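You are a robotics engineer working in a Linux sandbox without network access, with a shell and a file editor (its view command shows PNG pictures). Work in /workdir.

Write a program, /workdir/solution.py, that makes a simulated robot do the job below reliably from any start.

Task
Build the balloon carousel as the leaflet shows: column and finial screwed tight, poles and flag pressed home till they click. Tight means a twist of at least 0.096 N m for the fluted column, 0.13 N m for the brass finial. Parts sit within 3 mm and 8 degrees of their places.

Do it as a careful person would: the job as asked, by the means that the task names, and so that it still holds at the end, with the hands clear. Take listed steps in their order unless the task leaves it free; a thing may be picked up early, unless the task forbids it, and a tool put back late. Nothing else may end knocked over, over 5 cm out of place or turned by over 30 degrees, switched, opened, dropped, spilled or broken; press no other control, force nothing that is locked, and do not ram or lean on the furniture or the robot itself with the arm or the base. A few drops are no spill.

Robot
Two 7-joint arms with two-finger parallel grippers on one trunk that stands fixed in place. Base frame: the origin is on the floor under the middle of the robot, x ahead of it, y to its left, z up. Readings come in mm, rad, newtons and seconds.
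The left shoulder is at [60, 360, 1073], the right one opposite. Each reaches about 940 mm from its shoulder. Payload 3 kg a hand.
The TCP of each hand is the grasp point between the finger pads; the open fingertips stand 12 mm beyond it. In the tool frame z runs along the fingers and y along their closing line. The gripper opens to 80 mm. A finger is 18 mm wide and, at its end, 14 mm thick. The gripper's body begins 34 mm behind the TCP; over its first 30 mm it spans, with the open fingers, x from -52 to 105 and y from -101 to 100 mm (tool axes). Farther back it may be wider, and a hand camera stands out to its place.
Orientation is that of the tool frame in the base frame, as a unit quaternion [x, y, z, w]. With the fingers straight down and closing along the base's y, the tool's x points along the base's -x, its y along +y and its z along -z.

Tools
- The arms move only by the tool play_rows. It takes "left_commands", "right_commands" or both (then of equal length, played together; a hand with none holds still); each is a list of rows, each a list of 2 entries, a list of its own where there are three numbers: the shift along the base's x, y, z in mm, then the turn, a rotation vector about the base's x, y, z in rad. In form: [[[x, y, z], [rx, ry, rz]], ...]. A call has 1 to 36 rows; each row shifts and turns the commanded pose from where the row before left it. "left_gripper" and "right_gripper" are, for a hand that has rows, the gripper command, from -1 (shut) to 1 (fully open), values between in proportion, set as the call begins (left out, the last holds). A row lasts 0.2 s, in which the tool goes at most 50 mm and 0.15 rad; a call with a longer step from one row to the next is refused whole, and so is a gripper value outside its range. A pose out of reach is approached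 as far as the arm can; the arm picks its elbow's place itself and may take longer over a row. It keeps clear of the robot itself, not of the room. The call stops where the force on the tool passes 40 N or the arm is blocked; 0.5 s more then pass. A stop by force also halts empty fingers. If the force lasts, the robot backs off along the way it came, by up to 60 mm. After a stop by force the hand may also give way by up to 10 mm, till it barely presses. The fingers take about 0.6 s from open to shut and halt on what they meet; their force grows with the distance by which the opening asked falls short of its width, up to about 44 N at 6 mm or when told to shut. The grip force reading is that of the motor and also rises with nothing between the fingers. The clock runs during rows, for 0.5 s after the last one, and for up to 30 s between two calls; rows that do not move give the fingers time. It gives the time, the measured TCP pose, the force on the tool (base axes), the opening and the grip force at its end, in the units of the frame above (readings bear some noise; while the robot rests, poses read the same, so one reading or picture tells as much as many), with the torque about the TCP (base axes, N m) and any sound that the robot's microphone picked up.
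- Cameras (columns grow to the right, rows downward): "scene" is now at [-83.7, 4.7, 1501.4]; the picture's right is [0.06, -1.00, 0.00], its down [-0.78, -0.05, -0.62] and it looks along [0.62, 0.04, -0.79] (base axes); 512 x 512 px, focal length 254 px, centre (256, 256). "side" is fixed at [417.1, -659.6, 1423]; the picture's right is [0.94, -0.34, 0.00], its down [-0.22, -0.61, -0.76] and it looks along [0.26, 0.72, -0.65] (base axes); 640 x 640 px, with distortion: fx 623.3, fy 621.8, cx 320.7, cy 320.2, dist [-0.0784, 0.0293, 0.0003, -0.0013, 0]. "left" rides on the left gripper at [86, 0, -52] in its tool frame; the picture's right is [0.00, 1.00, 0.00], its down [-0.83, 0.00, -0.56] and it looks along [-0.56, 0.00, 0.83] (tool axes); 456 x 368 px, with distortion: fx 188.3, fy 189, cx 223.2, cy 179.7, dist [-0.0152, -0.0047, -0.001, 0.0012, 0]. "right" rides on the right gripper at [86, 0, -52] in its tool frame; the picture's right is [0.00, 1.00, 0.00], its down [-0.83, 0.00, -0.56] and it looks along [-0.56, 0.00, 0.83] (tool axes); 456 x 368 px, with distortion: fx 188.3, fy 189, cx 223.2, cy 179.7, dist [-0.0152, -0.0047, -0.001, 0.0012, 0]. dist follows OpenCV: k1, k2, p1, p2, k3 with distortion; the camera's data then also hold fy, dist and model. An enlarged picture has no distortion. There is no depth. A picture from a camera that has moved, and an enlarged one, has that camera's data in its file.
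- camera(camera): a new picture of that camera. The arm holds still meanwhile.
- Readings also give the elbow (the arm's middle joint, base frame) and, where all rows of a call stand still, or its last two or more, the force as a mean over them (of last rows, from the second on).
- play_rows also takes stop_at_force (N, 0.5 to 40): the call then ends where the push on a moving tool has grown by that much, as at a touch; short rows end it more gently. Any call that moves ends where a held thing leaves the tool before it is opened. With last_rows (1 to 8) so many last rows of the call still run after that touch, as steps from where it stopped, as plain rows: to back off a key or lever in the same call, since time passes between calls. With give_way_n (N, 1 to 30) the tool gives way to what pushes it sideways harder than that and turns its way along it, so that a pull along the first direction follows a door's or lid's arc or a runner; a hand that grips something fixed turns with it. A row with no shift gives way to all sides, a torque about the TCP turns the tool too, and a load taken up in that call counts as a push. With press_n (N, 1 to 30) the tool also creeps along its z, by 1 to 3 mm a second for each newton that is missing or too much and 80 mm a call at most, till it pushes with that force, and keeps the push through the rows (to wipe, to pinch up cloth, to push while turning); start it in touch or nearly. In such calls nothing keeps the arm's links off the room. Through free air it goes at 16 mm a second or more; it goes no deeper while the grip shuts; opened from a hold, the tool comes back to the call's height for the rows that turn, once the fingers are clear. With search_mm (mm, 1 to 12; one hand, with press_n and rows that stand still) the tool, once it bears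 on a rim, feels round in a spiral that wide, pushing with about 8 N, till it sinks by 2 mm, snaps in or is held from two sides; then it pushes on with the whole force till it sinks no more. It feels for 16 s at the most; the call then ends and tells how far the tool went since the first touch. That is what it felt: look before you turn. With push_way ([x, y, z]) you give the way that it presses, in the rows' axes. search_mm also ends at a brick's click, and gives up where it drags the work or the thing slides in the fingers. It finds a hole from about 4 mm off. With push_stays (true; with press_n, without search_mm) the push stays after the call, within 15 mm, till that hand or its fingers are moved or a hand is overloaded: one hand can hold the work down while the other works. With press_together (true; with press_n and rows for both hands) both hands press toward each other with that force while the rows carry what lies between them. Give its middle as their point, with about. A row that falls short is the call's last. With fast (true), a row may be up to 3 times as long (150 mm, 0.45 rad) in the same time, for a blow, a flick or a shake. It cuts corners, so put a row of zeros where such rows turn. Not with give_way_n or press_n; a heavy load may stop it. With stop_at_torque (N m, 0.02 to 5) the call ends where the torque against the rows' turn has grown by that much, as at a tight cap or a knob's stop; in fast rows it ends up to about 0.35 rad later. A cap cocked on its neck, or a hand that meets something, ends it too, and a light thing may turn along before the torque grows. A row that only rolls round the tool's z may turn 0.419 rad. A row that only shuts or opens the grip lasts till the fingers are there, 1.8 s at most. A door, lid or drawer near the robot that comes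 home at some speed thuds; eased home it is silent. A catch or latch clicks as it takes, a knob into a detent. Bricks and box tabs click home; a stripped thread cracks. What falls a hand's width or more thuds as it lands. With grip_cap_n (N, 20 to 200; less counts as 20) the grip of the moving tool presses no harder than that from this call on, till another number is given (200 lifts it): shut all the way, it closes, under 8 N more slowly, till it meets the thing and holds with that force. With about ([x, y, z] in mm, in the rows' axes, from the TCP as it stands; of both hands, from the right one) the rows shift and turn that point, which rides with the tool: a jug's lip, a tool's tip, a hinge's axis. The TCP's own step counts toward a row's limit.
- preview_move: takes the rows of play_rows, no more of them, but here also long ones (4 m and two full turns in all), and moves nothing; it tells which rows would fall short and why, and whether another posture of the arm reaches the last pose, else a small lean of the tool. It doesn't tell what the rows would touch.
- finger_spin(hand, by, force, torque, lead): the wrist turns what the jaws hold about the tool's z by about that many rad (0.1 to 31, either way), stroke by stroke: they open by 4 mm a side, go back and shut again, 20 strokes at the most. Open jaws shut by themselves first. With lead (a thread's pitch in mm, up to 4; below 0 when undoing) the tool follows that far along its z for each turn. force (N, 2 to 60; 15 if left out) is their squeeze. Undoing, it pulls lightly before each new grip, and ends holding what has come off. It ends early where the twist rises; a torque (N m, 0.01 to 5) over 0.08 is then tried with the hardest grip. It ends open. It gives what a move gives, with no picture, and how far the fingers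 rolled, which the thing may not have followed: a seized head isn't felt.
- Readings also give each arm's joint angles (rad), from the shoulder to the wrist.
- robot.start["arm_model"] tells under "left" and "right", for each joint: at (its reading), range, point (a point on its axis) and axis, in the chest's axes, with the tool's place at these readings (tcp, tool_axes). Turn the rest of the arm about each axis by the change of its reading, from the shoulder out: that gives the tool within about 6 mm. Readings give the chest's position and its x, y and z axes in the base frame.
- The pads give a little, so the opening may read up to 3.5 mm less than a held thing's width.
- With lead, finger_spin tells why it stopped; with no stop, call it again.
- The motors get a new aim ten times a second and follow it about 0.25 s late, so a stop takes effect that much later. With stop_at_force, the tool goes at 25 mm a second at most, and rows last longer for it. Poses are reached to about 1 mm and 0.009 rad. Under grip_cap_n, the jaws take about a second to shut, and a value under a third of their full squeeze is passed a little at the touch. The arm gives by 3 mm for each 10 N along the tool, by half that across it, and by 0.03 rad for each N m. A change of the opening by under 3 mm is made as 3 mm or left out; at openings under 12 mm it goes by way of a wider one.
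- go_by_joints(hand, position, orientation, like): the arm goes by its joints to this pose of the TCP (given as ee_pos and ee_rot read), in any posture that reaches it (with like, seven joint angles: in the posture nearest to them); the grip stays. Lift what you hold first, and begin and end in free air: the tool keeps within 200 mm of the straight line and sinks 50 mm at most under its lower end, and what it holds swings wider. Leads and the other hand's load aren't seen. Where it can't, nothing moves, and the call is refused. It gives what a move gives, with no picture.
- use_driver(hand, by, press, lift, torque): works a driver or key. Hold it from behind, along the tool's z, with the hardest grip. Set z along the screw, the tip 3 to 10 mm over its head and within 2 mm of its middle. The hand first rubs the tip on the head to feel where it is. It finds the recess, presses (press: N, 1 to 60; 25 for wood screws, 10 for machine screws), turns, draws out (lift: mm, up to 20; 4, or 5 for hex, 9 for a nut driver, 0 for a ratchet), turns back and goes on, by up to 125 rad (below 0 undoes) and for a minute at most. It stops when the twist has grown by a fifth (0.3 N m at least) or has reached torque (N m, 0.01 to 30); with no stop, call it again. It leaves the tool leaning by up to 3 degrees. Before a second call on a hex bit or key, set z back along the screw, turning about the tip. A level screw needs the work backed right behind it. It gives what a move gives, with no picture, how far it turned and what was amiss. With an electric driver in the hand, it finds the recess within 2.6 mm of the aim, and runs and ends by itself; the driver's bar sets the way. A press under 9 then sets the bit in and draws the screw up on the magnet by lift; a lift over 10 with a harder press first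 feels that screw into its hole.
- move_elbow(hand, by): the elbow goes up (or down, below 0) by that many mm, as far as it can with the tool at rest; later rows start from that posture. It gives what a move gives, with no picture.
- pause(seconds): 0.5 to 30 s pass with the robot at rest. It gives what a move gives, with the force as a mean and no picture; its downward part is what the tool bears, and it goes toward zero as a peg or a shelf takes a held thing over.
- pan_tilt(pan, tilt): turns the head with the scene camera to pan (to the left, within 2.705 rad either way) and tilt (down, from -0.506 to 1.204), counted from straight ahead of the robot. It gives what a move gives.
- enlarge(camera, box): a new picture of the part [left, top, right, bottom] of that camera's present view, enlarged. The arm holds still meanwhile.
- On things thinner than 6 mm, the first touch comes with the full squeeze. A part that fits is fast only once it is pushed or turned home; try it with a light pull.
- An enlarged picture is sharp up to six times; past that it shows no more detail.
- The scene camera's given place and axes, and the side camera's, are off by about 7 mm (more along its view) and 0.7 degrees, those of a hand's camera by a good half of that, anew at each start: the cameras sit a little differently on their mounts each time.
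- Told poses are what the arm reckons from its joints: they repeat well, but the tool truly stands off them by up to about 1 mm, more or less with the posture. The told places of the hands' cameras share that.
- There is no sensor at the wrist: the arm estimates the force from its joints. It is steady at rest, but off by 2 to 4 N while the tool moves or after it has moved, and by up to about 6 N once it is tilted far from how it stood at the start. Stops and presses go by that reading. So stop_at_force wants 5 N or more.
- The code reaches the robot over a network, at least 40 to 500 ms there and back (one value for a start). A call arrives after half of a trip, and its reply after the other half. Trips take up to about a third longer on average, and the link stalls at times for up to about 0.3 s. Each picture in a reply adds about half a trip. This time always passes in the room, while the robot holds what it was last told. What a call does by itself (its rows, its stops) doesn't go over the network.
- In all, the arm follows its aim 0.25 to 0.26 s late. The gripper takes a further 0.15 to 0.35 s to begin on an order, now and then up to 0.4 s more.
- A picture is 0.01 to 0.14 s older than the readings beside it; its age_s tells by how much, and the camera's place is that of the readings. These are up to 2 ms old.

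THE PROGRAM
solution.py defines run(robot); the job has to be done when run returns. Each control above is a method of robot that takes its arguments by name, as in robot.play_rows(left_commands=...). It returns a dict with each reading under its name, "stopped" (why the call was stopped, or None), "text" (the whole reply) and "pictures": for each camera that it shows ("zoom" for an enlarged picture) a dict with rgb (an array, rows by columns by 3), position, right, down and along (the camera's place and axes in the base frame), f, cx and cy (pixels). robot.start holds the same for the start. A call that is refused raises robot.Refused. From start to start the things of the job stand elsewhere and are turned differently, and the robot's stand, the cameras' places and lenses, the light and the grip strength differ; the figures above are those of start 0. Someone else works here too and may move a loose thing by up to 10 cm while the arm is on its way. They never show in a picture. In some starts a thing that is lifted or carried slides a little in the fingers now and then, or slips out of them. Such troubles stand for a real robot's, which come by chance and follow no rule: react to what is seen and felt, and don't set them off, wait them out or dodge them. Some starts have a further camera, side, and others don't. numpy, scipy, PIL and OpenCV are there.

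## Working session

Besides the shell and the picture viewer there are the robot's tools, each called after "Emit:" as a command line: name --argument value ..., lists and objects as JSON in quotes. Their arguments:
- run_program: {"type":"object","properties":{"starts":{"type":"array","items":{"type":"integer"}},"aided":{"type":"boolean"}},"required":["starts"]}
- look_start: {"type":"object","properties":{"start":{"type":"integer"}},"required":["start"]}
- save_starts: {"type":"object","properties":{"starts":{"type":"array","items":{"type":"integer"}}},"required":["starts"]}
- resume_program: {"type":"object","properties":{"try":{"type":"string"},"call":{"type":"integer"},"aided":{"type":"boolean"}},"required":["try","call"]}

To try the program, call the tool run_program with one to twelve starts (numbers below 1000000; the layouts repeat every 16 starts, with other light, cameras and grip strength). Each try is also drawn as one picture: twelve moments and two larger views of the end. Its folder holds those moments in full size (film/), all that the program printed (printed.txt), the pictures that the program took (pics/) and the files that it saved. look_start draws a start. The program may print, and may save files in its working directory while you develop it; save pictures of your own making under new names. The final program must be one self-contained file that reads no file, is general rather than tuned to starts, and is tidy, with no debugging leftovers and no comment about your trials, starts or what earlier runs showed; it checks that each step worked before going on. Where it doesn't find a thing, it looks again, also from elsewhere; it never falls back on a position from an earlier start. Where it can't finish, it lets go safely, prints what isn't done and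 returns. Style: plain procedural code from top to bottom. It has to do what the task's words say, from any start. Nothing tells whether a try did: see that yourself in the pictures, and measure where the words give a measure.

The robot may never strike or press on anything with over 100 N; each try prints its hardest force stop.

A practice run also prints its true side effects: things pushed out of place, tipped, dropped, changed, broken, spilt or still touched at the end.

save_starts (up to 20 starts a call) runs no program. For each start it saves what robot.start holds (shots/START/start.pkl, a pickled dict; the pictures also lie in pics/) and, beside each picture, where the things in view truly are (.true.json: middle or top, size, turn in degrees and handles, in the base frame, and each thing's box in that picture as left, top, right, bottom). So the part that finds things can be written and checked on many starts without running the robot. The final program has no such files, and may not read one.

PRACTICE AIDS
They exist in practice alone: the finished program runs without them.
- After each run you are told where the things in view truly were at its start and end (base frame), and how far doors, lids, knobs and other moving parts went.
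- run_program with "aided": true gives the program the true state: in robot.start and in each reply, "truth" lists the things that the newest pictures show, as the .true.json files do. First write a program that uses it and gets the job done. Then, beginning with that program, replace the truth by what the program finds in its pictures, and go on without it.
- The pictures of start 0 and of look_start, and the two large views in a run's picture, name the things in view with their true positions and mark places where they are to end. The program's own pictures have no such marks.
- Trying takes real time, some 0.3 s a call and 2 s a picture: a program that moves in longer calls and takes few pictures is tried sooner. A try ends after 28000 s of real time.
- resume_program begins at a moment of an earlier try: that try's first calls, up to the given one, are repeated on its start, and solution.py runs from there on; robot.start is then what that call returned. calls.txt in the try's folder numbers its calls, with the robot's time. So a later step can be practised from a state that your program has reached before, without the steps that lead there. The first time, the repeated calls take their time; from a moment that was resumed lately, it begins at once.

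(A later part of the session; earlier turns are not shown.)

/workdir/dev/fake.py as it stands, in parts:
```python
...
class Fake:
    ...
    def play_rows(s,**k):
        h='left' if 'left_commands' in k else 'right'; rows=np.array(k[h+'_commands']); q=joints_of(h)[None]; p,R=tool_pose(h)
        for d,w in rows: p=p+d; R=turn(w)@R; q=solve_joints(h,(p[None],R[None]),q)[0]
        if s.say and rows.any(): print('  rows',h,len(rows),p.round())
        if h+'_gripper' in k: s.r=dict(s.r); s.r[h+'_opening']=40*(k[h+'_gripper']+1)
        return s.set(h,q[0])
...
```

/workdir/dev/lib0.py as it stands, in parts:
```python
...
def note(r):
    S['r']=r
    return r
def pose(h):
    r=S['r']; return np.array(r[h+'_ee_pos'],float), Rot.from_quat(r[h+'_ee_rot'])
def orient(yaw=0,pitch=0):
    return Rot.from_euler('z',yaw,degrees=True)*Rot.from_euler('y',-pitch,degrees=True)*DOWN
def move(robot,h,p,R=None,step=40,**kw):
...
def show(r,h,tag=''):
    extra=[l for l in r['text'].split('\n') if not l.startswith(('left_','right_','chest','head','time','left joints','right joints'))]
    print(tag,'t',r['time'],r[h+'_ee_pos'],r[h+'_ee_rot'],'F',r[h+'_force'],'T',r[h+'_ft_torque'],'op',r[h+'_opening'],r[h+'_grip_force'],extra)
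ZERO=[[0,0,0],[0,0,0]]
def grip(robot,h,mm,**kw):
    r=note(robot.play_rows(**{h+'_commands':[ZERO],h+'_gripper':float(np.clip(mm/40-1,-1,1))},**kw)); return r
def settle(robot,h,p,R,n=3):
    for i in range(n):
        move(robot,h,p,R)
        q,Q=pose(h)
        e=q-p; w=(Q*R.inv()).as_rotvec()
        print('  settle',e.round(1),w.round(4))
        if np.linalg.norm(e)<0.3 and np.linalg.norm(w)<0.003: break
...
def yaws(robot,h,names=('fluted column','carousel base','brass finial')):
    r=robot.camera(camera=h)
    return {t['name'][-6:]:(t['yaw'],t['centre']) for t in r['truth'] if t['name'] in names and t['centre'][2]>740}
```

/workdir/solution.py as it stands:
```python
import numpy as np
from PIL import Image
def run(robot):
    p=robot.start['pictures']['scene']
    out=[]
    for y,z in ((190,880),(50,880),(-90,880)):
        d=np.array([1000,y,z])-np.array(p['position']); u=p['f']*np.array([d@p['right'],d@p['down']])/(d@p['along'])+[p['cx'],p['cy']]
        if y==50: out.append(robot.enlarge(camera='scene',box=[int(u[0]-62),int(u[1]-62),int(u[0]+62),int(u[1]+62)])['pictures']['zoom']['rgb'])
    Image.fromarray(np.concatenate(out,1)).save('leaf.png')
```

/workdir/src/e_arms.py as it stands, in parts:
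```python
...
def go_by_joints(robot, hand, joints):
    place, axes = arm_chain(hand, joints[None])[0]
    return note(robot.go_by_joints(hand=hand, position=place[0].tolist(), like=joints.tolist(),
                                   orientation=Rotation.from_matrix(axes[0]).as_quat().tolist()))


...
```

```bash
cd /workdir/runs && cut -c1-200 011_start10/printed.txt | sed -n 46,75p | sed 's/stops so far.*//' ; echo; cut -c1-200 007_start10/printed.txt | sed 's/stops so far.*//' | head -52; sed -n '/^def run/,$p' 012_start10/solution.py
```

```text
turn t 695.0 [700.5, -71.6, 904.2] [0.4, 0.916, -0.003, 0.002] F [-2.7, 0.7, 14.2] T [-0.17, 0.16, -0.01] op 23.4 38.8 ['
     {'l base': (70.0, [699.0, -70.0, 747.0]), 'column': (-69.0, [699.0, -70.0, 832.0]), 'finial': (-69.0, [699.0, -70.0, 906.0])}
turn t 696.7 [699.9, -71.7, 903.3] [0.489, 0.872, -0.002, 0.001] F [-2.6, -3.9, 13.5] T [0.17, -0.04, 0.09] op 23.4 38.4 ['
     {'l base': (70.0, [699.0, -70.0, 747.0]), 'column': (-69.0, [699.0, -70.0, 832.0]), 'finial': (-76.0, [699.0, -70.0, 906.0])}
turn t 698.4 [699.7, -72.0, 903.3] [0.572, 0.82, -0.001, 0.0] F [-2.9, -2.1, 16.1] T [-0.11, 0.0, 0.02] op 23.4 38.5 ['
     {'l base': (70.0, [699.0, -70.0, 747.0]), 'column': (-69.0, [699.0, -70.0, 832.0]), 'finial': (-87.0, [699.0, -70.0, 906.0])}
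turn t 700.1 [699.5, -71.8, 903.0] [0.651, 0.759, -0.001, 0.001] F [-3.2, -3.2, 14.9] T [0.18, -0.02, 0.24] op 23.4 37.9 ['
     {'l base': (70.0, [699.0, -70.0, 747.0]), 'column': (-69.0, [699.0, -70.0, 832.0]), 'finial': (-97.0, [699.0, -70.0, 906.0])}
turn t 701.8 [699.4, -71.3, 900.9] [0.722, 0.692, 0.001, 0.002] F [-3.0, -3.1, 12.4] T [0.14, 0.01, 0.26] op 24.1 37.7 ['
     {'l base': (70.0, [699.0, -70.0, 747.0]), 'column': (-69.0, [699.0, -70.0, 832.0]), 'finial': (-97.0, [699.0, -70.0, 906.0])}
turn t 703.5 [698.8, -71.5, 900.2] [0.789, 0.614, 0.001, -0.001] F [-5.8, 0.2, 13.9] T [-0.18, -0.2, 0.16] op 24.5 38.6 ['
     {'l base': (70.0, [699.0, -70.0, 747.0]), 'column': (-69.0, [699.0, -70.0, 832.0]), 'finial': (-99.0, [699.0, -70.0, 906.0])}
turn t 705.1 [698.7, -71.3, 900.1] [0.847, 0.532, 0.002, 0.002] F [-5.3, -0.1, 14.0] T [0.02, 0.02, 0.01] op 24.5 37.7 ['
     {'l base': (70.0, [699.0, -70.0, 747.0]), 'column': (-69.0, [699.0, -70.0, 832.0]), 'finial': (-110.0, [699.0, -70.0, 906.0])}
turn t 706.8 [698.5, -71.1, 899.3] [0.896, 0.444, 0.002, 0.001] F [-3.4, -3.1, 13.8] T [0.21, 0.21, 0.02] op 23.8 37.9 ['
     {'l base': (70.0, [699.0, -70.0, 747.0]), 'column': (-69.0, [699.0, -70.0, 832.0]), 'finial': (-115.0, [699.0, -70.0, 906.0])}
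turn t 708.5 [698.5, -71.2, 899.3] [0.935, 0.356, 0.002, 0.0] F [-5.8, 0.1, 14.6] T [0.05, 0.1, 0.09] op 23.4 37.9 ['
     {'l base': (70.0, [699.0, -70.0, 747.0]), 'column': (-69.0, [699.0, -70.0, 832.0]), 'finial': (-121.0, [699.0, -70.0, 906.0])}
turn t 710.1 [699.0, -70.0, 898.9] [0.965, 0.262, 0.005, 0.0] F [-7.1, 4.1, 16.1] T [-0.03, -0.06, 0.34] op 23.4 38.1 ['
     {'l base': (69.0, [700.0, -69.0, 747.0]), 'column': (-70.0, [700.0, -69.0, 832.0]), 'finial': (-132.0, [700.0, -70.0, 906.0])}
aim [688.1 111.9 815.7] [-0.2  2.4 -0.2] [-0.0191  0.0063 -0.0095] [0.29, 0.723, 0.089, 1.698, -0.058, 0.724, -0.045] [-1.4, 6.5, 1.8] [-0.65, 0.1, -0.19]
  settle [0.7 0.4 0.1] [-0.0055  0.0012 -0.0028]
  settle [-0.4  0.6  0.6] [ 0.0038 -0.0023 -0.0028]
grip t 728.3 [696.2, 108.0, 734.7] [0.844, 0.536, 0.002, -0.001] F [-0.1, -1.1, 0.3] T [0.09, 0.09, -0.07] op 12.2 37.7 ['
aim [ 503.8   15.6 1084.6] [ 0.4 -0.9 -0.5] [-0.004 -0.001  0.006] [-0.307, 0.068, 1.269, 2.41, 1.054, -0.459, -0.813] [1.2, 0.1, -2.4] [0.04, -0.39, -0.19]

  settle [ 0.  -0.4  0.1] [-0.002  -0.0002 -0.0023]
  settle [-0.1 -0.3 -0.1] [-0.002  -0.0002 -0.0023]
grip t 95.8 [697.3, -72.3, 866.9] [-0.089, 0.996, -0.001, 0.0] F [-0.1, -0.9, 1.9] T [0.03, -0.12, -0.07] op 22.8 38.1 []
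press t 98.0 [697.4, -72.3, 866.9] [-0.088, 0.996, -0.001, 0.002] F [-9.2, 4.0, 25.3] T [0.21, 0.11, -0.08] op 22.8 38.2 []
turn t 99.3 [697.4, -72.3, 866.8] [-0.03, 1.0, -0.002, 0.003] F [-8.0, 4.0, 26.4] T [0.21, 0.31, -0.04] op 22.8 37.9 []
     [176.6   0.4 179.8] {'l base': (72.0, [697.0, -72.0, 747.0]), 'column': (-27.0, [697.0, -72.0, 832.0])}
turn t 100.8 [697.4, -72.3, 866.8] [0.031, 1.0, -0.002, 0.002] F [-8.5, 4.5, 25.8] T [0.28, 0.25, 0.05] op 22.8 37.6 []
     [-176.4    0.2  179.8] {'l base': (72.0, [697.0, -72.0, 747.0]), 'column': (-34.0, [698.0, -72.0, 832.0])}
turn t 102.2 [697.4, -72.3, 866.8] [0.092, 0.996, -0.002, 0.002] F [-8.1, 3.7, 24.1] T [-0.04, 0.27, -0.04] op 22.8 38.2 []
     [-169.4    0.2  179.8] {'l base': (72.0, [697.0, -72.0, 747.0]), 'column': (-41.0, [698.0, -72.0, 832.0])}
turn t 103.7 [697.4, -72.2, 866.7] [0.15, 0.989, -0.002, 0.003] F [-5.1, 1.9, 23.5] T [0.03, 0.34, -0.04] op 22.8 38.0 []
     [-162.8    0.3  179.7] {'l base': (72.0, [697.0, -72.0, 747.0]), 'column': (-47.0, [698.0, -72.0, 832.0])}
turn t 105.2 [697.6, -72.3, 866.7] [0.208, 0.978, -0.002, 0.003] F [-10.0, 5.9, 25.0] T [-0.29, -0.02, -0.02] op 22.8 38.4 []
     [-156.     0.3  179.7] {'l base': (72.0, [697.0, -72.0, 747.0]), 'column': (-54.0, [698.0, -72.0, 832.0])}
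turn t 106.7 [697.6, -72.3, 866.7] [0.266, 0.964, -0.003, 0.003] F [-5.7, 5.7, 26.8] T [-0.08, 0.33, 0.1] op 22.8 38.4 []
     [-149.1    0.2  179.6] {'l base': (72.0, [698.0, -72.0, 747.0]), 'column': (-61.0, [698.0, -72.0, 832.0])}
turn t 108.1 [697.7, -72.3, 866.7] [0.321, 0.947, -0.002, 0.005] F [-7.3, 6.2, 25.5] T [-0.24, 0.19, 0.26] op 22.8 38.2 []
     [-142.5    0.5  179.6] {'l base': (72.0, [698.0, -72.0, 747.0]), 'column': (-67.0, [698.0, -72.0, 832.0])}
turn t 109.6 [698.4, -73.0, 866.7] [0.376, 0.926, -0.003, 0.01] F [-5.3, 4.6, 23.6] T [-0.37, 0.01, 0.15] op 22.8 38.1 []
     [-135.8    0.9  179.2] {'l base': (72.0, [698.0, -72.0, 747.0]), 'column': (-67.0, [698.0, -72.0, 832.0])}
turn t 111.0 [698.6, -73.3, 866.7] [0.43, 0.903, -0.004, 0.011] F [-5.8, 3.6, 23.1] T [-0.13, 0.02, 0.25] op 22.4 37.8 []
     [-129.1    0.9  179. ] {'l base': (72.0, [698.0, -72.0, 747.0]), 'column': (-67.0, [698.0, -72.0, 832.0])}
turn t 112.5 [698.8, -73.7, 866.7] [0.482, 0.876, -0.004, 0.01] F [-6.0, 1.2, 24.6] T [-0.19, 0.09, 0.43] op 22.8 37.8 []
     [-122.4    0.8  179. ] {'l base': (72.0, [698.0, -72.0, 747.0]), 'column': (-67.0, [698.0, -72.0, 832.0])}
turn t 114.0 [698.7, -74.0, 866.7] [0.534, 0.846, -0.005, 0.011] F [-3.2, -0.2, 24.4] T [-0.07, 0.1, 0.44] op 22.8 38.5 []
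     [-115.5    0.8  178.8] {'l base': (72.0, [698.0, -72.0, 747.0]), 'column': (-67.0, [698.0, -72.0, 832.0])}
turn t 115.4 [698.5, -74.0, 866.7] [0.587, 0.81, -0.002, 0.008] F [-3.6, -0.3, 24.5] T [0.05, 0.1, 0.33] op 22.8 38.2 []
     [-108.1    0.6  179.3] {'l base': (72.0, [698.0, -72.0, 747.0]), 'column': (-67.0, [698.0, -72.0, 832.0])}
turn t 116.9 [698.3, -74.2, 866.7] [0.635, 0.772, -0.002, 0.008] F [-2.8, 0.1, 25.5] T [0.02, 0.12, 0.19] op 22.4 38.2 []
     [-101.1    0.6  179.2] {'l base': (72.0, [698.0, -72.0, 747.0]), 'column': (-67.0, [698.0, -72.0, 832.0])}
turn t 118.3 [698.1, -74.4, 866.8] [0.677, 0.736, -0.001, 0.009] F [-6.0, 1.5, 25.3] T [0.01, -0.04, 0.42] op 22.4 38.2 []
     [-94.8   0.7 179.2] {'l base': (72.0, [698.0, -72.0, 747.0]), 'column': (-67.0, [698.0, -72.0, 832.0])}
turn t 119.8 [697.9, -74.4, 866.8] [0.72, 0.694, -0.001, 0.009] F [-5.9, -0.9, 26.1] T [0.0, 0.1, 0.45] op 22.8 38.5 []
     [-87.9   0.6 179.2] {'l base': (72.0, [698.0, -72.0, 747.0]), 'column': (-67.0, [698.0, -72.0, 832.0])}
turn t 121.3 [697.6, -74.4, 866.8] [0.762, 0.648, 0.0, 0.007] F [-5.5, 1.0, 25.3] T [-0.14, 0.19, 0.31] op 22.8 38.2 []
     [-80.8   0.5 179.4] {'l base': (72.0, [698.0, -72.0, 747.0]), 'column': (-67.0, [698.0, -72.0, 832.0])}
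turn t 122.7 [697.3, -74.2, 866.8] [0.801, 0.599, 0.001, 0.006] F [-7.4, 2.2, 25.0] T [0.01, 0.03, 0.25] op 22.8 38.5 []
     [-73.6   0.5 179.5] {'l base': (72.0, [698.0, -72.0, 747.0]), 'column': (-67.0, [698.0, -72.0, 832.0])}
turn t 124.2 [697.1, -74.2, 866.8] [0.832, 0.554, 0.0, 0.005] F [-9.9, 1.2, 25.5] T [-0.02, 0.08, 0.45] op 22.4 38.1 []
     [-67.3   0.3 179.5] {'l base': (72.0, [698.0, -72.0, 747.0]), 'column': (-67.0, [698.0, -72.0, 832.0])}
turn t 125.7 [697.4, -73.2, 866.9] [0.863, 0.505, 0.001, 0.004] F [-6.2, 4.4, 24.1] T [-0.04, 0.17, 0.59] op 22.8 37.7 []
     [-60.7   0.3 179.7] {'l base': (71.0, [698.0, -71.0, 747.0]), 'column': (-68.0, [698.0, -71.0, 832.0])}
turn t 127.1 [697.2, -73.2, 866.9] [0.893, 0.449, -0.001, 0.004] F [-10.7, 6.6, 25.3] T [-0.11, 0.04, 0.46] op 22.8 37.3 []
     [-5.340e+01  1.000e-01  1.795e+02] {'l base': (71.0, [698.0, -71.0, 747.0]), 'column': (-69.0, [699.0, -71.0, 832.0])}
turn t 128.6 [697.2, -72.3, 866.9] [0.919, 0.394, 0.002, 0.003] F [-8.1, 4.7, 24.8] T [0.16, 0.27, 0.34] op 22.8 37.8 []
     [-46.4   0.3 179.8] {'l base': (70.0, [699.0, -71.0, 747.0]), 'column': (-69.0, [699.0, -71.0, 832.0])}
turn t 130.1 [697.0, -72.2, 866.9] [0.942, 0.336, 0.0, 0.003] F [-10.8, 4.6, 25.3] T [0.23, 0.1, 0.2] op 22.8 37.7 []
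     [-3.930e+01  1.000e-01  1.797e+02] {'l base': (70.0, [699.0, -71.0, 747.0]), 'column': (-69.0, [699.0, -71.0, 832.0])}
def run(robot):
    note(robot.pause(seconds=0.5))
    h='left'
    B=np.array([699,-70.3]); 
    grip(robot,h,45)
    move(robot,h,[*B,912],orient(-30)); move(robot,h,[*B,912],orient(40))
    print('free')
    for i in range(4):
        r=note(robot.play_rows(left_commands=[[[0,0,0],[0,0,-0.03]]]*3+[ZERO]*5)); print(r['left_ft_torque'],r['left_force'],end=' ')
        r=note(robot.pause(seconds=1)); print(r['left_ft_torque'],end=' ')
        r=note(robot.pause(seconds=1)); print(r['left_ft_torque'])
    settle(robot,h,np.array([*B,906]),orient(20),3)
    r=grip(robot,h,0); show(r,h,'grip')
    for i in range(26):
        r=note(robot.play_rows(left_commands=[[[0,0,0],[0,0,-0.03]]]*3+[ZERO]*5)); 
        print(r['left_ft_torque'],r['left_force'],r['left_opening'],r['left_ee_pos'],round((pose(h)[1]*DOWN.inv()).as_euler('zyx',degrees=True)[0],1),[(k,v[0]) for k,v in yaws(robot,h).items()],[l for l in r['text'].split('\n') if 'heard' in l])
    r=note(robot.pause(seconds=1)); show(r,h,'before lift'); print(r['text'])
    move(robot,h,pose(h)[0]+[0,0,20]); r=note(robot.pause(seconds=1)); show(r,h,'lift')
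    move(robot,h,pose(h)[0]+[0,0,-5]); r=note(robot.pause(seconds=1)); show(r,h,'lift')
    move(robot,h,pose(h)[0]+[-60,20,0]); r=note(robot.pause(seconds=1)); show(r,h,'lift')
    r=move(robot,h,pose(h)[0]+[0,0,-20],step=2,stop_at_force=8); show(r,h,'down')
    grip(robot,h,45)
    move(robot,h,pose(h)[0]+[0,0,80]); r=note(robot.pause(seconds=1)); show(r,h,'free')
```

```bash
cd /workdir/runs && cut -c1-160 011_start10/calls.txt | tail -75 | head -22; echo; cut -c1-120 012_start10/calls.txt | head -3; grep -c . 012_start10/calls.txt; cut -c1-260 006_start10/printed.txt | tail -12; cut -c1-260 010_start10/printed.txt | tail -7; tail -5 012_start10/printed.txt | cut -c1-200; head -12 012_start10/solution.py
```

```text
304 412.7 s play_rows
305 413.5 s play_rows
306 414.2 s play_rows
307 414.3 s enlarge
308 416.0 s play_rows
309 416.1 s enlarge
310 436.0 s finger_spin
311 436.0 s camera
312 474.7 s finger_spin
313 474.7 s camera
314 505.0 s finger_spin
315 505.1 s camera
316 506.2 s pause
317 572.5 s finger_spin
318 572.6 s camera
319 629.2 s finger_spin
320 629.2 s camera
321 675.6 s finger_spin
322 675.6 s camera
323 676.9 s play_rows
324 678.2 s play_rows
325 681.4 s play_rows

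1 1.4 s play_rows
2 2.6 s play_rows
3 3.7 s play_rows
405
STOP stopped in row 10 (left hand): the force on the tool changed by as much as was asked; the commanded pose now lies on the row's line, as far along as the tool got
touch t 14.1 [697.6, -72.2, 879.8] [-0.002, 1.0, -0.001, 0.0] F [-0.1, 1.2, 0.3] T [-0.28, 0.03, 0.06] op 4.9 37.7 ["stopped in row 10 (left hand): the force on the tool changed by as much as was asked; the commanded pose now lies on the row's line, as far alo
press t 15.9 [697.6, -72.2, 879.8] [-0.003, 1.0, -0.001, 0.001] F [0.0, 2.2, 7.5] T [-0.25, 0.11, 0.07] op 4.9 38.0 []
spin t 46.0 [697.2, -72.3, 878.7] [0.978, 0.21, 0.0, -0.001] F [0.2, -0.7, -0.3] T [0.0, 0.11, -0.09] op 11.9 0.0 ['fingers rolled: 9.006', 'strokes: 4']
    {'name': 'carousel base', 'centre': [697.0, -72.0, 747.0], 'size': [136.0, 136.0, 54.0], 'yaw': 73.0, 'tilt': 0, 'foot_top_z': [720.0, 774.0]}
    {'name': 'fluted column', 'centre': [697.0, -72.0, 834.0], 'size': [24.0, 24.0, 139.0], 'yaw': 136.0, 'tilt': 0, 'foot_top_z': [764.0, 903.0]}
spin t 84.9 [697.6, -72.0, 876.1] [0.913, 0.408, 0.001, 0.002] F [-0.5, 1.1, -0.8] T [-0.2, -0.03, -0.05] op 11.9 0.0 ['fingers rolled: 9.006', 'strokes: 4']
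    {'name': 'carousel base', 'centre': [697.0, -72.0, 747.0], 'size': [136.0, 136.0, 54.0], 'yaw': 72.0, 'tilt': 0, 'foot_top_z': [720.0, 774.0]}
    {'name': 'fluted column', 'centre': [697.0, -72.0, 832.0], 'size': [24.0, 24.0, 139.0], 'yaw': -20.0, 'tilt': 0, 'foot_top_z': [762.0, 901.0]}
spin t 128.6 [698.7, -74.4, 876.7] [0.809, 0.587, 0.004, -0.001] F [-1.1, 0.0, -0.4] T [0.02, -0.08, -0.04] op 11.9 0.1 ['fingers rolled: 9.006', 'strokes: 5']
    {'name': 'carousel base', 'centre': [701.0, -76.0, 747.0], 'size': [136.0, 136.0, 54.0], 'yaw': 34.0, 'tilt': 0, 'foot_top_z': [720.0, 774.0]}
    {'name': 'fluted column', 'centre': [701.0, -76.0, 832.0], 'size': [24.0, 24.0, 139.0], 'yaw': -93.0, 'tilt': 0, 'foot_top_z': [762.0, 901.0]}
down t 416.0 [698.5, -70.3, 914.6] [-0.001, 1.0, 0.001, 0.0] F [-1.0, 0.4, -1.0] T [-0.01, 0.02, 0.02] op 24.1 38.1 ['stops so far: 2, the hardest at 53 N', "stopped in row 5 (left hand): the force on the tool changed by as much as was asked; the commanded pos
spin t 436.0 [699.0, -70.4, 913.5] [0.936, -0.353, 0.003, 0.0] F [-0.4, -0.8, -1.5] T [0.02, -0.02, 0.02] op 38.5 0.0 ['stops so far: 2, the hardest at 53 N', 'fingers rolled: 6.999', 'strokes: 3']
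{'l base': (70.0, [699.0, -70.0, 747.0]), 'column': (-69.0, [699.0, -70.0, 832.0]), 'finial': (-88.0, [699.0, -70.0, 911.0])}
spin t 474.7 [698.8, -70.3, 912.7] [0.659, 0.752, 0.004, 0.0] F [-0.6, 0.0, -0.6] T [-0.03, 0.02, -0.07] op 38.5 0.1 ['stops so far: 2, the hardest at 53 N', 'fingers rolled: 6.999', 'strokes: 4']
{'l base': (70.0, [699.0, -70.0, 747.0]), 'column': (-69.0, [699.0, -70.0, 832.0]), 'finial': (-130.0, [699.0, -70.0, 910.0])}
spin t 505.0 [698.0, -70.1, 911.4] [0.882, 0.472, 0.009, -0.001] F [-1.4, -1.2, -1.9] T [0.11, -0.08, -0.01] op 38.5 0.0 ['stops so far: 2, the hardest at 53 N', 'fingers rolled: 6.999', 'strokes: 4']
{'l base': (70.0, [699.0, -70.0, 747.0]), 'column': (-69.0, [699.0, -70.0, 832.0]), 'finial': (-172.0, [699.0, -70.0, 909.0])}
lift t 772.1 [698.8, -70.0, 921.8] [0.838, 0.546, -0.001, -0.001] F [-1.1, -1.0, -13.0] T [-0.02, -0.02, 0.05] op 23.4 38.1 ['stops so far: 2, the hardest at 53 N']
lift t 775.4 [638.8, -50.8, 921.3] [0.838, 0.546, -0.001, -0.001] F [-2.2, -0.5, -13.9] T [0.0, -0.17, -0.2] op 23.4 37.4 ['stops so far: 2, the hardest at 53 N']
STOP stopped in row 10 (left hand): the force on the tool changed by as much as was asked; the commanded pose now lies on the row's line, as far along as the tool got
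down t 778.2 [639.5, -51.0, 905.2] [0.838, 0.546, 0.0, -0.001] F [-1.3, 0.2, -11.2] T [-0.08, -0.1, -0.11] op 23.1 37.9 ['stops so far: 2, the hardest at 53 N', "stopped in row 10 (left hand): the for
free t 782.7 [638.5, -49.8, 984.2] [0.838, 0.546, 0.0, -0.001] F [-0.7, -0.6, 1.4] T [0.0, 0.05, -0.12] op 45.1 0.1 ['stops so far: 2, the hardest at 53 N']
import numpy as np, cv2, json
from PIL import Image
from scipy.spatial.transform import Rotation as Rot
DOWN = Rot.from_quat([0,1,0,0])
S={}
def note(r):
    S['r']=r
    return r
def pose(h):
    r=S['r']; return np.array(r[h+'_ee_pos'],float), Rot.from_quat(r[h+'_ee_rot'])
def orient(yaw=0,pitch=0):
    return Rot.from_euler('z',yaw,degrees=True)*Rot.from_euler('y',-pitch,degrees=True)*DOWN
```

```bash
cd /workdir && cat dev/lib0.py > solution.py && cat >> solution.py <<'EOF'
def run(robot):
    note(robot.pause(seconds=0.5))
    h='left'
    B=np.array([699,-70.3])
    grip(robot,h,45)
    move(robot,h,[*B,912],orient(-30)); move(robot,h,[*B,912],orient(20))
    settle(robot,h,np.array([*B,905.5]),orient(20),3)
    grip(robot,'right',0)
    a=np.radians(160); out=np.array([np.cos(a),np.sin(a),0])
    R=orient(160,-68)
    P=np.r_[B,0]+out*66+[0,0,785]
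    r=note(robot.go_by_joints(hand='right',position=list(P+out*110+[0,0,50]),orientation=list(R.as_quat()))); show(r,'right','gbj')
    r=move(robot,'right',P,R,step=10); show(r,'right','over')
    r=move(robot,'right',P-[0,0,25],R,step=2,stop_at_force=6); show(r,'right','touch')
    r=note(robot.play_rows(right_commands=[ZERO]*8,press_n=25,push_way=[0,0,-1],push_stays=True)); show(r,'right','press')
    print(yaws(robot,h))
    for tq in (0.04,0.06,0.06,0.1,0.1,0.13,0.13,0.16,0.2,0.2,0.25,0.3,0.35,0.45):
        r=note(robot.finger_spin(hand=h,by=1.5,force=30,torque=tq)); show(r,h,f'spin {tq}')
        print('     ',[(k,v[0]) for k,v in yaws(robot,h).items()],r['right_force'])
EOF
sed -n 322,323p runs/011_start10/calls.txt
```

```text
322 675.6 s camera
323 676.9 s play_rows
```

Emit:
resume_program --try "011_start10" --call 322 --aided true

```text
start 10: the program ran to its end; ended at 880 s after 41 calls; force stops 0; side effects: cr base is still touched; picture: runs/019_start10/film.png
truly, at the start (base frame, mm): carousel base middle [697.0, -72.0, 747.0], turned 73.0 degrees; little balloon middle [553.0, -365.0, 745.0], turned -106.0 degrees; little balloon middle [658.0, 49.0, 745.0], turned 71.0 degrees; little balloon middle [760.0, -343.0, 745.0], turned 105.0 degrees; little balloon middle [677.0, -354.0, 745.0], turned -113.0 degrees; striped canopy middle [576.0, 174.0, 739.0], turned -42.0 degrees; fluted column middle [771.0, 199.0, 803.0], turned -66.0 degrees; brass pole middle [594.0, -214.0, 788.0], turned -87.0 degrees; brass pole middle [654.0, -211.0, 788.0], turned -87.0 degrees; brass pole middle [714.0, -208.0, 788.0], turned -87.0 degrees; brass pole middle [774.0, -204.0, 788.0], turned -87.0 degrees; brass finial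 middle [716.0, 205.0, 734.0], turned -23.0 degrees; little flag middle [696.0, 122.0, 725.0], turned 155.0 degrees; peg board middle [748.0, 249.0, 732.0], turned -66.0 degrees; carousel parts board middle [685.0, -241.0, 738.0], turned -87.0 degrees; straw hat brim middle [650.0, -530.0, 729.0], turned -78.0 degrees
truly, at the end (base frame, mm): carousel base middle [699.0, -71.0, 747.0], turned 69.0 degrees; little balloon middle [681.0, -29.0, 805.0], turned -84.0 degrees; little balloon middle [741.0, -52.0, 805.0], turned 126.0 degrees; little balloon middle [718.0, -112.0, 805.0], turned 130.0 degrees; little balloon middle [658.0, -90.0, 805.0], turned 3.0 degrees; striped canopy middle [700.0, -71.0, 873.0], turned -21.0 degrees; fluted column middle [699.0, -71.0, 831.0], turned -70.0 degrees; brass pole middle [680.0, -29.0, 812.0], turned -62.0 degrees; brass pole middle [658.0, -90.0, 812.0], turned 29.0 degrees; brass pole middle [719.0, -112.0, 812.0], turned -62.0 degrees; brass pole middle [741.0, -52.0, 812.0], turned 28.0 degrees; brass finial middle [699.0, -71.0, 906.0], turned -80.0 degrees; little flag middle [696.0, 122.0, 725.0], turned 155.0 degrees; carousel parts board middle [685.0, -241.0, 738.0], turned -87.0 degrees; carousel leaflet middle [963.0, 67.0, 853.0], turned -86.0 degrees; peg board middle [748.0, 249.0, 732.0], turned -66.0 degrees
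he wrist rose to the torque asked for']
      [('l base', 70.0), ('column', -68.0), ('finial', -61.0)] [-0.4, 0.4, 24.2]
spin 0.16 t 798.5 [697.4, -70.7, 909.8] [-0.06, 0.998, -0.002, 0.018] F [-1.1, -0.6, -0.2] T [0.0, -0.06, -0.04] op 37.4 0.0 ['stops so far: 2, the hardest at 53 N', 'fingers rolled: 0.035', 'strokes: 2', 'stopped: the twist at the wrist rose to the torque asked for']
      [('l base', 70.0), ('column', -68.0), ('finial', -65.0)] [-0.4, 0.5, 24.2]
spin 0.2 t 811.1 [697.7, -70.6, 910.5] [-0.002, 1.0, -0.003, 0.017] F [-0.9, 0.0, 1.0] T [-0.11, 0.05, 0.12] op 37.4 0.0 ['stops so far: 2, the hardest at 53 N', 'fingers rolled: 0.017', 'strokes: 2', 'stopped: the twist at the wrist rose to the torque asked for']
      [('l base', 70.0), ('column', -68.0), ('finial', -71.0)] [-0.5, 0.5, 24.1]
spin 0.2 t 823.7 [697.7, -70.1, 910.9] [0.037, 0.999, -0.001, 0.015] F [-2.0, 0.0, 0.6] T [-0.14, -0.17, -0.12] op 37.4 0.0 ['stops so far: 2, the hardest at 53 N', 'fingers rolled: 0.035', 'strokes: 2', 'stopped: the twist at the wrist rose to the torque asked for']
      [('l base', 70.0), ('column', -68.0), ('finial', -75.0)] [-0.3, 0.3, 24.3]
spin 0.25 t 836.3 [697.2, -70.3, 910.5] [0.075, 0.997, 0.0, 0.017] F [-1.6, -1.5, -0.3] T [0.01, -0.07, 0.03] op 36.4 0.0 ['stops so far: 2, the hardest at 53 N', 'fingers rolled: 0.035', 'strokes: 2', 'stopped: the twist at the wrist rose to the torque asked for']
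      [('l base', 70.0), ('column', -69.0), ('finial', -76.0)] [0.3, -0.3, 24.7]
spin 0.3 t 852.1 [699.0, -70.0, 911.0] [0.204, 0.979, -0.003, 0.016] F [-2.0, -1.3, -0.8] T [-0.05, -0.11, -0.1] op 37.1 0.0 ['stops so far: 2, the hardest at 53 N', 'fingers rolled: 0.716', 'strokes: 2', 'stopped: the twist at the wrist rose to the torque asked for']
      [('l base', 69.0), ('column', -68.0), ('finial', -77.0)] [-0.2, -0.6, 25.8]
spin 0.35 t 871.0 [699.2, -70.6, 912.6] [0.55, 0.835, 0.006, 0.015] F [-1.3, -0.5, -1.5] T [-0.09, -0.08, -0.04] op 37.8 0.0 ['stops so far: 2, the hardest at 53 N', 'fingers rolled: 1.274', 'strokes: 2', 'stopped: the twist at the wrist rose to the torque asked for']
      [('l base', 69.0), ('column', -70.0), ('finial', -79.0)] [0.2, -0.4, 25.7]
spin 0.45 t 879.8 [699.5, -71.0, 913.2] [0.972, 0.236, 0.015, 0.007] F [-1.9, -0.9, -0.4] T [0.02, -0.11, -0.07] op 37.4 0.0 ['stops so far: 2, the hardest at 53 N', 'fingers rolled: 1.501', 'strokes: 2']
      [('l base', 69.0), ('column', -70.0), ('finial', -80.0)] [0.1, -0.5, 25.8]
```

```bash
cd /workdir && sed "s/'stops so far: 2, the hardest at 53 N', //; s/stopped: the twist at the wrist rose to the torque asked for/TQ/" runs/019_start10/printed.txt | cut -c1-220 | head -28
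```

```text
  settle [ 0.1  0.2 -0.2] [ 0.002   0.0003 -0.0013]
  settle [ 0.   0.2 -0.5] [ 0.002   0.0003 -0.0013]
  settle [0.1 0.5 0.7] [-0.0082  0.0006 -0.0013]
gbj t 691.0 [534.2, -9.6, 835.3] [0.817, -0.146, 0.549, 0.097] F [-0.6, 0.7, -1.4] T [-0.4, -0.35, -0.6] op 0.0 23.2 ['stops so far: 2, the hardest at 53 N']
over t 694.2 [635.8, -47.3, 784.5] [0.817, -0.143, 0.55, 0.095] F [0.0, -0.5, -1.7] T [-0.37, -0.42, -0.49] op 0.0 23.4 ['stops so far: 2, the hardest at 53 N']
STOP stopped in row 8 (right hand): the force on the tool changed by as much as was asked; the commanded pose now lies on the row's line, as far along as the tool got
touch t 696.3 [636.3, -48.1, 774.4] [0.817, -0.142, 0.55, 0.095] F [-1.0, 1.3, 0.7] T [-0.24, -0.26, -0.42] op 0.0 23.0 ["stopped in row 8 (right hand): the force on the tool changed by as much as was asked; the commande
press t 698.5 [639.3, -45.8, 773.9] [0.809, -0.142, 0.562, 0.097] F [0.0, -0.2, 25.1] T [-0.48, -0.44, -0.35] op 0.0 23.6 ['stops so far: 2, the hardest at 53 N']
{'l base': (70.0, [699.0, -70.0, 747.0]), 'column': (-69.0, [699.0, -70.0, 831.0]), 'finial': (-46.0, [699.0, -70.0, 906.0])}
spin 0.04 t 711.1 [699.1, -70.6, 906.3] [-0.176, 0.984, -0.004, 0.002] F [-0.7, 0.4, -0.6] T [-0.06, -0.06, -0.1] op 37.4 0.1 ['fingers rolled: 0.0', 'strokes: 2', 'TQ']
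      [('l base', 70.0), ('column', -69.0), ('finial', -47.0)] [-0.1, -0.2, 25.1]
spin 0.06 t 723.5 [699.3, -70.1, 907.0] [-0.162, 0.987, -0.005, 0.005] F [-1.2, -0.4, 1.7] T [0.01, -0.03, 0.11] op 37.4 0.0 ['fingers rolled: 0.017', 'strokes: 2', 'TQ']
      [('l base', 70.0), ('column', -69.0), ('finial', -49.0)] [0.0, -0.4, 24.6]
spin 0.06 t 735.9 [698.7, -70.4, 907.7] [-0.158, 0.987, -0.006, 0.009] F [-0.3, -1.7, 0.9] T [0.06, 0.04, -0.01] op 37.4 0.1 ['fingers rolled: 0.0', 'strokes: 2', 'TQ']
      [('l base', 70.0), ('column', -69.0), ('finial', -51.0)] [-0.3, -0.3, 25.0]
spin 0.1 t 748.4 [698.4, -70.4, 907.0] [-0.125, 0.992, -0.007, 0.011] F [-2.2, 0.5, -1.3] T [-0.08, -0.09, -0.02] op 37.4 0.1 ['fingers rolled: 0.035', 'strokes: 2', 'TQ']
      [('l base', 70.0), ('column', -69.0), ('finial', -57.0)] [-0.6, -0.2, 24.7]
spin 0.1 t 760.8 [698.3, -70.5, 907.5] [-0.119, 0.993, -0.006, 0.015] F [-0.9, -1.1, -0.1] T [0.0, -0.08, -0.11] op 37.4 0.1 ['fingers rolled: 0.017', 'strokes: 2', 'TQ']
      [('l base', 70.0), ('column', -68.0), ('finial', -58.0)] [-0.8, 0.4, 24.1]
spin 0.13 t 773.6 [698.0, -70.8, 908.6] [-0.109, 0.994, -0.005, 0.016] F [-0.6, 0.7, -0.1] T [-0.06, 0.06, 0.04] op 37.4 0.1 ['fingers rolled: 0.035', 'strokes: 2', 'TQ']
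      [('l base', 70.0), ('column', -68.0), ('finial', -59.0)] [-0.4, 0.5, 23.9]
spin 0.13 t 786.0 [698.4, -70.7, 908.9] [-0.098, 0.995, -0.004, 0.018] F [-1.1, -0.6, 0.7] T [-0.01, -0.02, -0.19] op 37.4 0.0 ['fingers rolled: 0.035', 'strokes: 2', 'TQ']
      [('l base', 70.0), ('column', -68.0), ('finial', -61.0)] [-0.4, 0.4, 24.2]
spin 0.16 t 798.5 [697.4, -70.7, 909.8] [-0.06, 0.998, -0.002, 0.018] F [-1.1, -0.6, -0.2] T [0.0, -0.06, -0.04] op 37.4 0.0 ['fingers rolled: 0.035', 'strokes: 2', 'TQ']
      [('l base', 70.0), ('column', -68.0), ('finial', -65.0)] [-0.4, 0.5, 24.2]
spin 0.2 t 811.1 [697.7, -70.6, 910.5] [-0.002, 1.0, -0.003, 0.017] F [-0.9, 0.0, 1.0] T [-0.11, 0.05, 0.12] op 37.4 0.0 ['fingers rolled: 0.017', 'strokes: 2', 'TQ']
      [('l base', 70.0), ('column', -68.0), ('finial', -71.0)] [-0.5, 0.5, 24.1]
spin 0.2 t 823.7 [697.7, -70.1, 910.9] [0.037, 0.999, -0.001, 0.015] F [-2.0, 0.0, 0.6] T [-0.14, -0.17, -0.12] op 37.4 0.0 ['fingers rolled: 0.035', 'strokes: 2', 'TQ']
```

View /workdir/runs/019_start10/film.png

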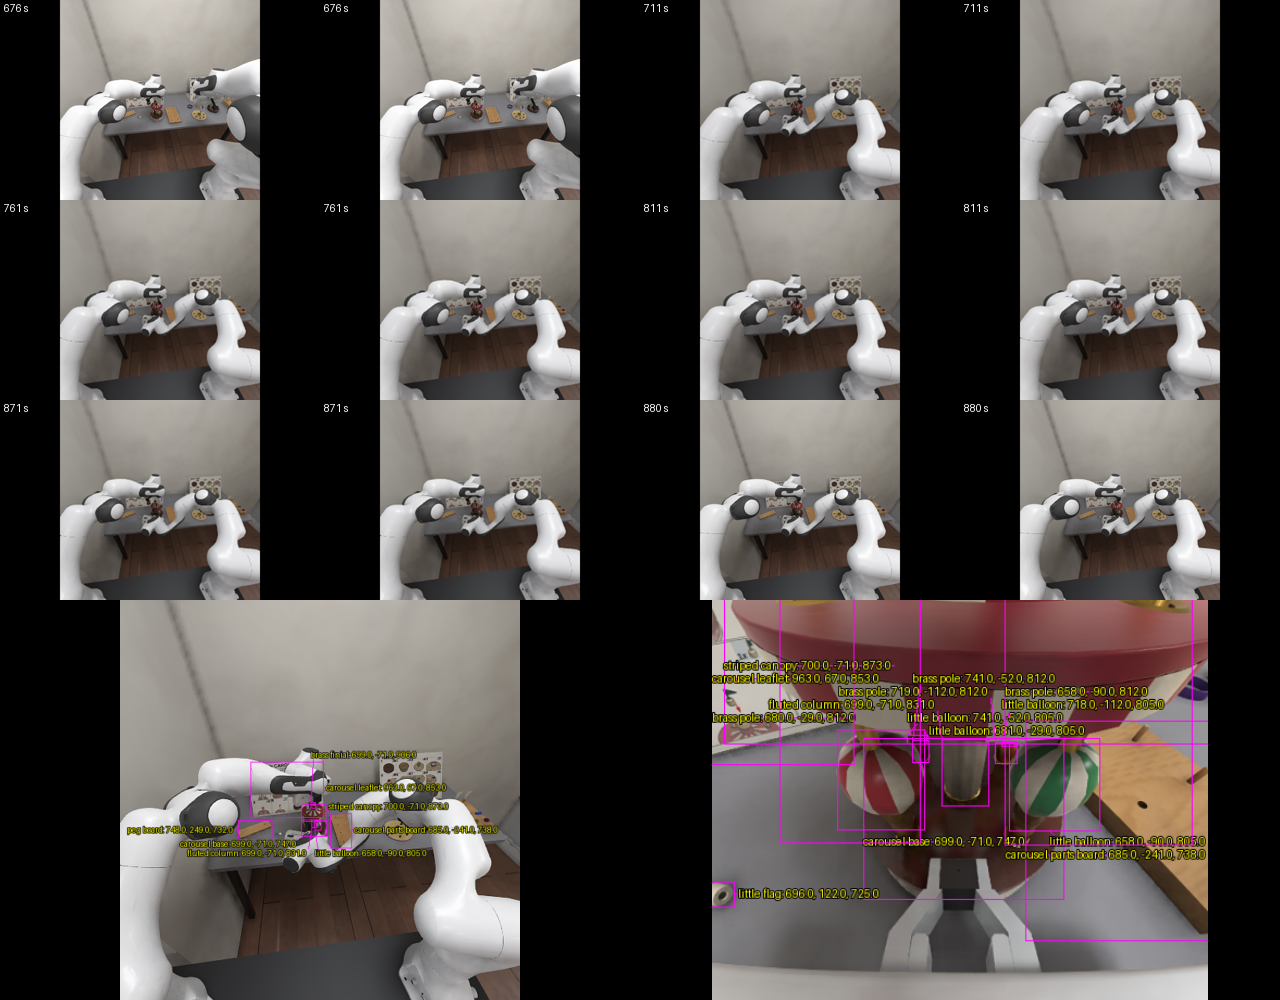

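```bash
cd /workdir && cat dev/lib0.py > solution.py && cat >> solution.py <<'EOF'
def run(robot):
    note(robot.pause(seconds=0.5))
    h='left'
    B=np.array([699,-70.3])
    grip(robot,h,45)
    move(robot,h,[*B,912],orient(-30)); move(robot,h,[*B,912],orient(20))
    for k,tq in enumerate((0.06,0.1,0.13,0.16,0.2,0.2,0.2,0.2,0.2,0.2,0.25,0.25,0.3)):
        R=orient(20+8*(k%5))
        move(robot,h,[*B,905.5],R); move(robot,h,[*B,905.5],R)
        grip(robot,h,0)
        r=note(robot.play_rows(left_commands=[ZERO]*6,press_n=10)); z0=r['left_ee_pos'][2]; R0=pose(h)[1]
        r=note(robot.play_rows(left_commands=[[[0,0,0],[0,0,-0.025]]]*30,press_n=10,stop_at_torque=tq))
        print(tq,'rolled',round((pose(h)[1]*R0.inv()).as_rotvec(degrees=True)[2],1),z0,r['left_ee_pos'],r['left_force'],r['left_ft_torque'],r['left_opening'],(r['stopped'] or '')[:110],[l for l in r['text'].split('\n') if 'heard' in l])
        grip(robot,h,36)
        print('     ',[(k,v[0]) for k,v in yaws(robot,h).items()])
EOF
```

```text
(no output)
```

Emit:
resume_program --try "011_start10" --call 322 --aided true

```text
start 10: the program ran to its end; ended at 794 s after 95 calls; force stops 0; side effects: none; picture: runs/020_start10/film.png
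truly, at the start (base frame, mm): carousel base middle [697.0, -72.0, 747.0], turned 73.0 degrees; little balloon middle [553.0, -365.0, 745.0], turned -106.0 degrees; little balloon middle [658.0, 49.0, 745.0], turned 71.0 degrees; little balloon middle [760.0, -343.0, 745.0], turned 105.0 degrees; little balloon middle [677.0, -354.0, 745.0], turned -113.0 degrees; striped canopy middle [576.0, 174.0, 739.0], turned -42.0 degrees; fluted column middle [771.0, 199.0, 803.0], turned -66.0 degrees; brass pole middle [594.0, -214.0, 788.0], turned -87.0 degrees; brass pole middle [654.0, -211.0, 788.0], turned -87.0 degrees; brass pole middle [714.0, -208.0, 788.0], turned -87.0 degrees; brass pole middle [774.0, -204.0, 788.0], turned -87.0 degrees; brass finial middle [716.0, 205.0, 734.0], turned -23.0 degrees; little flag middle [696.0, 122.0, 725.0], turned 155.0 degrees; peg board middle [748.0, 249.0, 732.0], turned -66.0 degrees; carousel parts board middle [685.0, -241.0, 738.0], turned -87.0 degrees; straw hat brim middle [650.0, -530.0, 729.0], turned -78.0 degrees
truly, at the end (base frame, mm): carousel base middle [699.0, -70.0, 747.0], turned 70.0 degrees; little balloon middle [680.0, -29.0, 805.0], turned -84.0 degrees; little balloon middle [741.0, -52.0, 805.0], turned 126.0 degrees; little balloon middle [718.0, -112.0, 805.0], turned 130.0 degrees; little balloon middle [658.0, -90.0, 805.0], turned 3.0 degrees; striped canopy middle [699.0, -71.0, 873.0], turned -20.0 degrees; fluted column middle [699.0, -70.0, 832.0], turned -69.0 degrees; brass pole middle [680.0, -28.0, 812.0], turned -62.0 degrees; brass pole middle [657.0, -89.0, 812.0], turned 29.0 degrees; brass pole middle [718.0, -112.0, 812.0], turned -62.0 degrees; brass pole middle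 [741.0, -51.0, 812.0], turned 28.0 degrees; brass finial middle [699.0, -70.0, 906.0], turned -80.0 degrees; little flag middle [696.0, 122.0, 725.0], turned 155.0 degrees; carousel parts board middle [685.0, -241.0, 738.0], turned -87.0 degrees; carousel leaflet middle [963.0, 67.0, 853.0], turned -86.0 degrees; peg board middle [748.0, 249.0, 732.0], turned -66.0 degrees
.1, 905.0] [-1.8, 0.4, -0.4] [0.01, 0.1, -0.17] 24.1 stopped in row 6 (left hand): the torque grew by the amount asked; the commanded pose is now the measured one []
      [('l base', 70.0), ('column', -69.0), ('finial', -58.0)]
0.2 rolled -1.8 905.1 [699.0, -70.7, 905.0] [-1.9, -0.1, 1.7] [0.06, 0.09, -0.13] 23.4 stopped in row 3 (left hand): the torque grew by the amount asked; the commanded pose is now the measured one []
      [('l base', 70.0), ('column', -69.0), ('finial', -59.0)]
0.2 rolled -7.3 906.1 [699.3, -70.4, 905.6] [-0.6, -0.8, 1.4] [0.01, 0.0, -0.15] 23.4 stopped in row 7 (left hand): the torque grew by the amount asked; the commanded pose is now the measured one []
      [('l base', 70.0), ('column', -69.0), ('finial', -60.0)]
0.2 rolled -4.1 904.9 [698.7, -70.7, 904.9] [-1.7, 2.6, -0.7] [-0.3, 0.13, -0.08] 24.1 stopped in row 5 (left hand): the torque grew by the amount asked; the commanded pose is now the measured one []
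      [('l base', 70.0), ('column', -68.0), ('finial', -63.0)]
0.2 rolled -4.3 906.0 [699.0, -70.6, 906.0] [-2.5, 0.9, -0.9] [-0.14, 0.08, -0.11] 24.1 stopped in row 4 (left hand): the torque grew by the amount asked; the commanded pose is now the measured one []
      [('l base', 70.0), ('column', -69.0), ('finial', -68.0)]
0.2 rolled -2.2 906.1 [698.7, -71.0, 906.1] [-1.5, -0.9, -1.0] [0.07, -0.01, -0.16] 23.4 stopped in row 3 (left hand): the torque grew by the amount asked; the commanded pose is now the measured one []
      [('l base', 70.0), ('column', -69.0), ('finial', -67.0)]
0.2 rolled -1.4 904.8 [699.0, -70.7, 904.7] [-1.9, 0.4, -0.9] [-0.16, -0.09, -0.04] 23.8 stopped in row 3 (left hand): the torque grew by the amount asked; the commanded pose is now the measured one []
      [('l base', 70.0), ('column', -68.0), ('finial', -66.0)]
0.25 rolled -24.9 905.7 [699.5, -70.4, 904.6] [-2.2, 0.6, -0.3] [-0.09, -0.14, -0.12] 23.4 stopped in row 19 (left hand): the torque grew by the amount asked; the commanded pose is now the measured one []
      [('l base', 70.0), ('column', -69.0), ('finial', -73.0)]
0.25 rolled -42.5 905.6 [699.9, -70.5, 904.4] [-1.9, -0.3, 9.8] [-0.08, -0.02, 0.21] 23.4  []
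      [('l base', 70.0), ('column', -69.0), ('finial', -80.0)]
0.3 rolled -7.4 905.9 [698.9, -70.5, 905.0] [-1.6, 2.0, 0.1] [-0.26, -0.07, -0.19] 23.4 stopped in row 7 (left hand): the torque grew by the amount asked; the commanded pose is now the measured one []
      [('l base', 70.0), ('column', -69.0), ('finial', -80.0)]
```

```bash
cd /workdir && cat runs/020_start10/printed.txt | cut -c1-250
```

```text
0.06 rolled -2.8 905.2 [699.2, -70.4, 905.1] [-2.0, -1.4, -0.7] [0.04, -0.11, -0.1] 23.4 stopped in row 3 (left hand): the torque grew by the amount asked; the commanded pose is now the measured one []
      [('l base', 70.0), ('column', -69.0), ('finial', -49.0)]
0.1 rolled -1.6 905.5 [699.3, -70.4, 905.4] [-1.1, 0.1, 0.9] [-0.09, -0.02, -0.06] 23.8 stopped in row 3 (left hand): the torque grew by the amount asked; the commanded pose is now the measured one []
      [('l base', 70.0), ('column', -69.0), ('finial', -49.0)]
0.13 rolled -2.4 905.4 [699.2, -70.4, 905.4] [-1.3, 0.3, -0.2] [0.03, 0.11, -0.06] 24.1 stopped in row 3 (left hand): the torque grew by the amount asked; the commanded pose is now the measured one []
      [('l base', 70.0), ('column', -69.0), ('finial', -52.0)]
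0.16 rolled -6.5 905.1 [699.5, -70.1, 905.0] [-1.8, 0.4, -0.4] [0.01, 0.1, -0.17] 24.1 stopped in row 6 (left hand): the torque grew by the amount asked; the commanded pose is now the measured one []
      [('l base', 70.0), ('column', -69.0), ('finial', -58.0)]
0.2 rolled -1.8 905.1 [699.0, -70.7, 905.0] [-1.9, -0.1, 1.7] [0.06, 0.09, -0.13] 23.4 stopped in row 3 (left hand): the torque grew by the amount asked; the commanded pose is now the measured one []
      [('l base', 70.0), ('column', -69.0), ('finial', -59.0)]
0.2 rolled -7.3 906.1 [699.3, -70.4, 905.6] [-0.6, -0.8, 1.4] [0.01, 0.0, -0.15] 23.4 stopped in row 7 (left hand): the torque grew by the amount asked; the commanded pose is now the measured one []
      [('l base', 70.0), ('column', -69.0), ('finial', -60.0)]
0.2 rolled -4.1 904.9 [698.7, -70.7, 904.9] [-1.7, 2.6, -0.7] [-0.3, 0.13, -0.08] 24.1 stopped in row 5 (left hand): the torque grew by the amount asked; the commanded pose is now the measured one []
      [('l base', 70.0), ('column', -68.0), ('finial', -63.0)]
0.2 rolled -4.3 906.0 [699.0, -70.6, 906.0] [-2.5, 0.9, -0.9] [-0.14, 0.08, -0.11] 24.1 stopped in row 4 (left hand): the torque grew by the amount asked; the commanded pose is now the measured one []
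      [('l base', 70.0), ('column', -69.0), ('finial', -68.0)]
0.2 rolled -2.2 906.1 [698.7, -71.0, 906.1] [-1.5, -0.9, -1.0] [0.07, -0.01, -0.16] 23.4 stopped in row 3 (left hand): the torque grew by the amount asked; the commanded pose is now the measured one []
      [('l base', 70.0), ('column', -69.0), ('finial', -67.0)]
0.2 rolled -1.4 904.8 [699.0, -70.7, 904.7] [-1.9, 0.4, -0.9] [-0.16, -0.09, -0.04] 23.8 stopped in row 3 (left hand): the torque grew by the amount asked; the commanded pose is now the measured one []
      [('l base', 70.0), ('column', -68.0), ('finial', -66.0)]
0.25 rolled -24.9 905.7 [699.5, -70.4, 904.6] [-2.2, 0.6, -0.3] [-0.09, -0.14, -0.12] 23.4 stopped in row 19 (left hand): the torque grew by the amount asked; the commanded pose is now the measured one []
      [('l base', 70.0), ('column', -69.0), ('finial', -73.0)]
0.25 rolled -42.5 905.6 [699.9, -70.5, 904.4] [-1.9, -0.3, 9.8] [-0.08, -0.02, 0.21] 23.4  []
      [('l base', 70.0), ('column', -69.0), ('finial', -80.0)]
0.3 rolled -7.4 905.9 [698.9, -70.5, 905.0] [-1.6, 2.0, 0.1] [-0.26, -0.07, -0.19] 23.4 stopped in row 7 (left hand): the torque grew by the amount asked; the commanded pose is now the measured one []
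      [('l base', 70.0), ('column', -69.0), ('finial', -80.0)]
```

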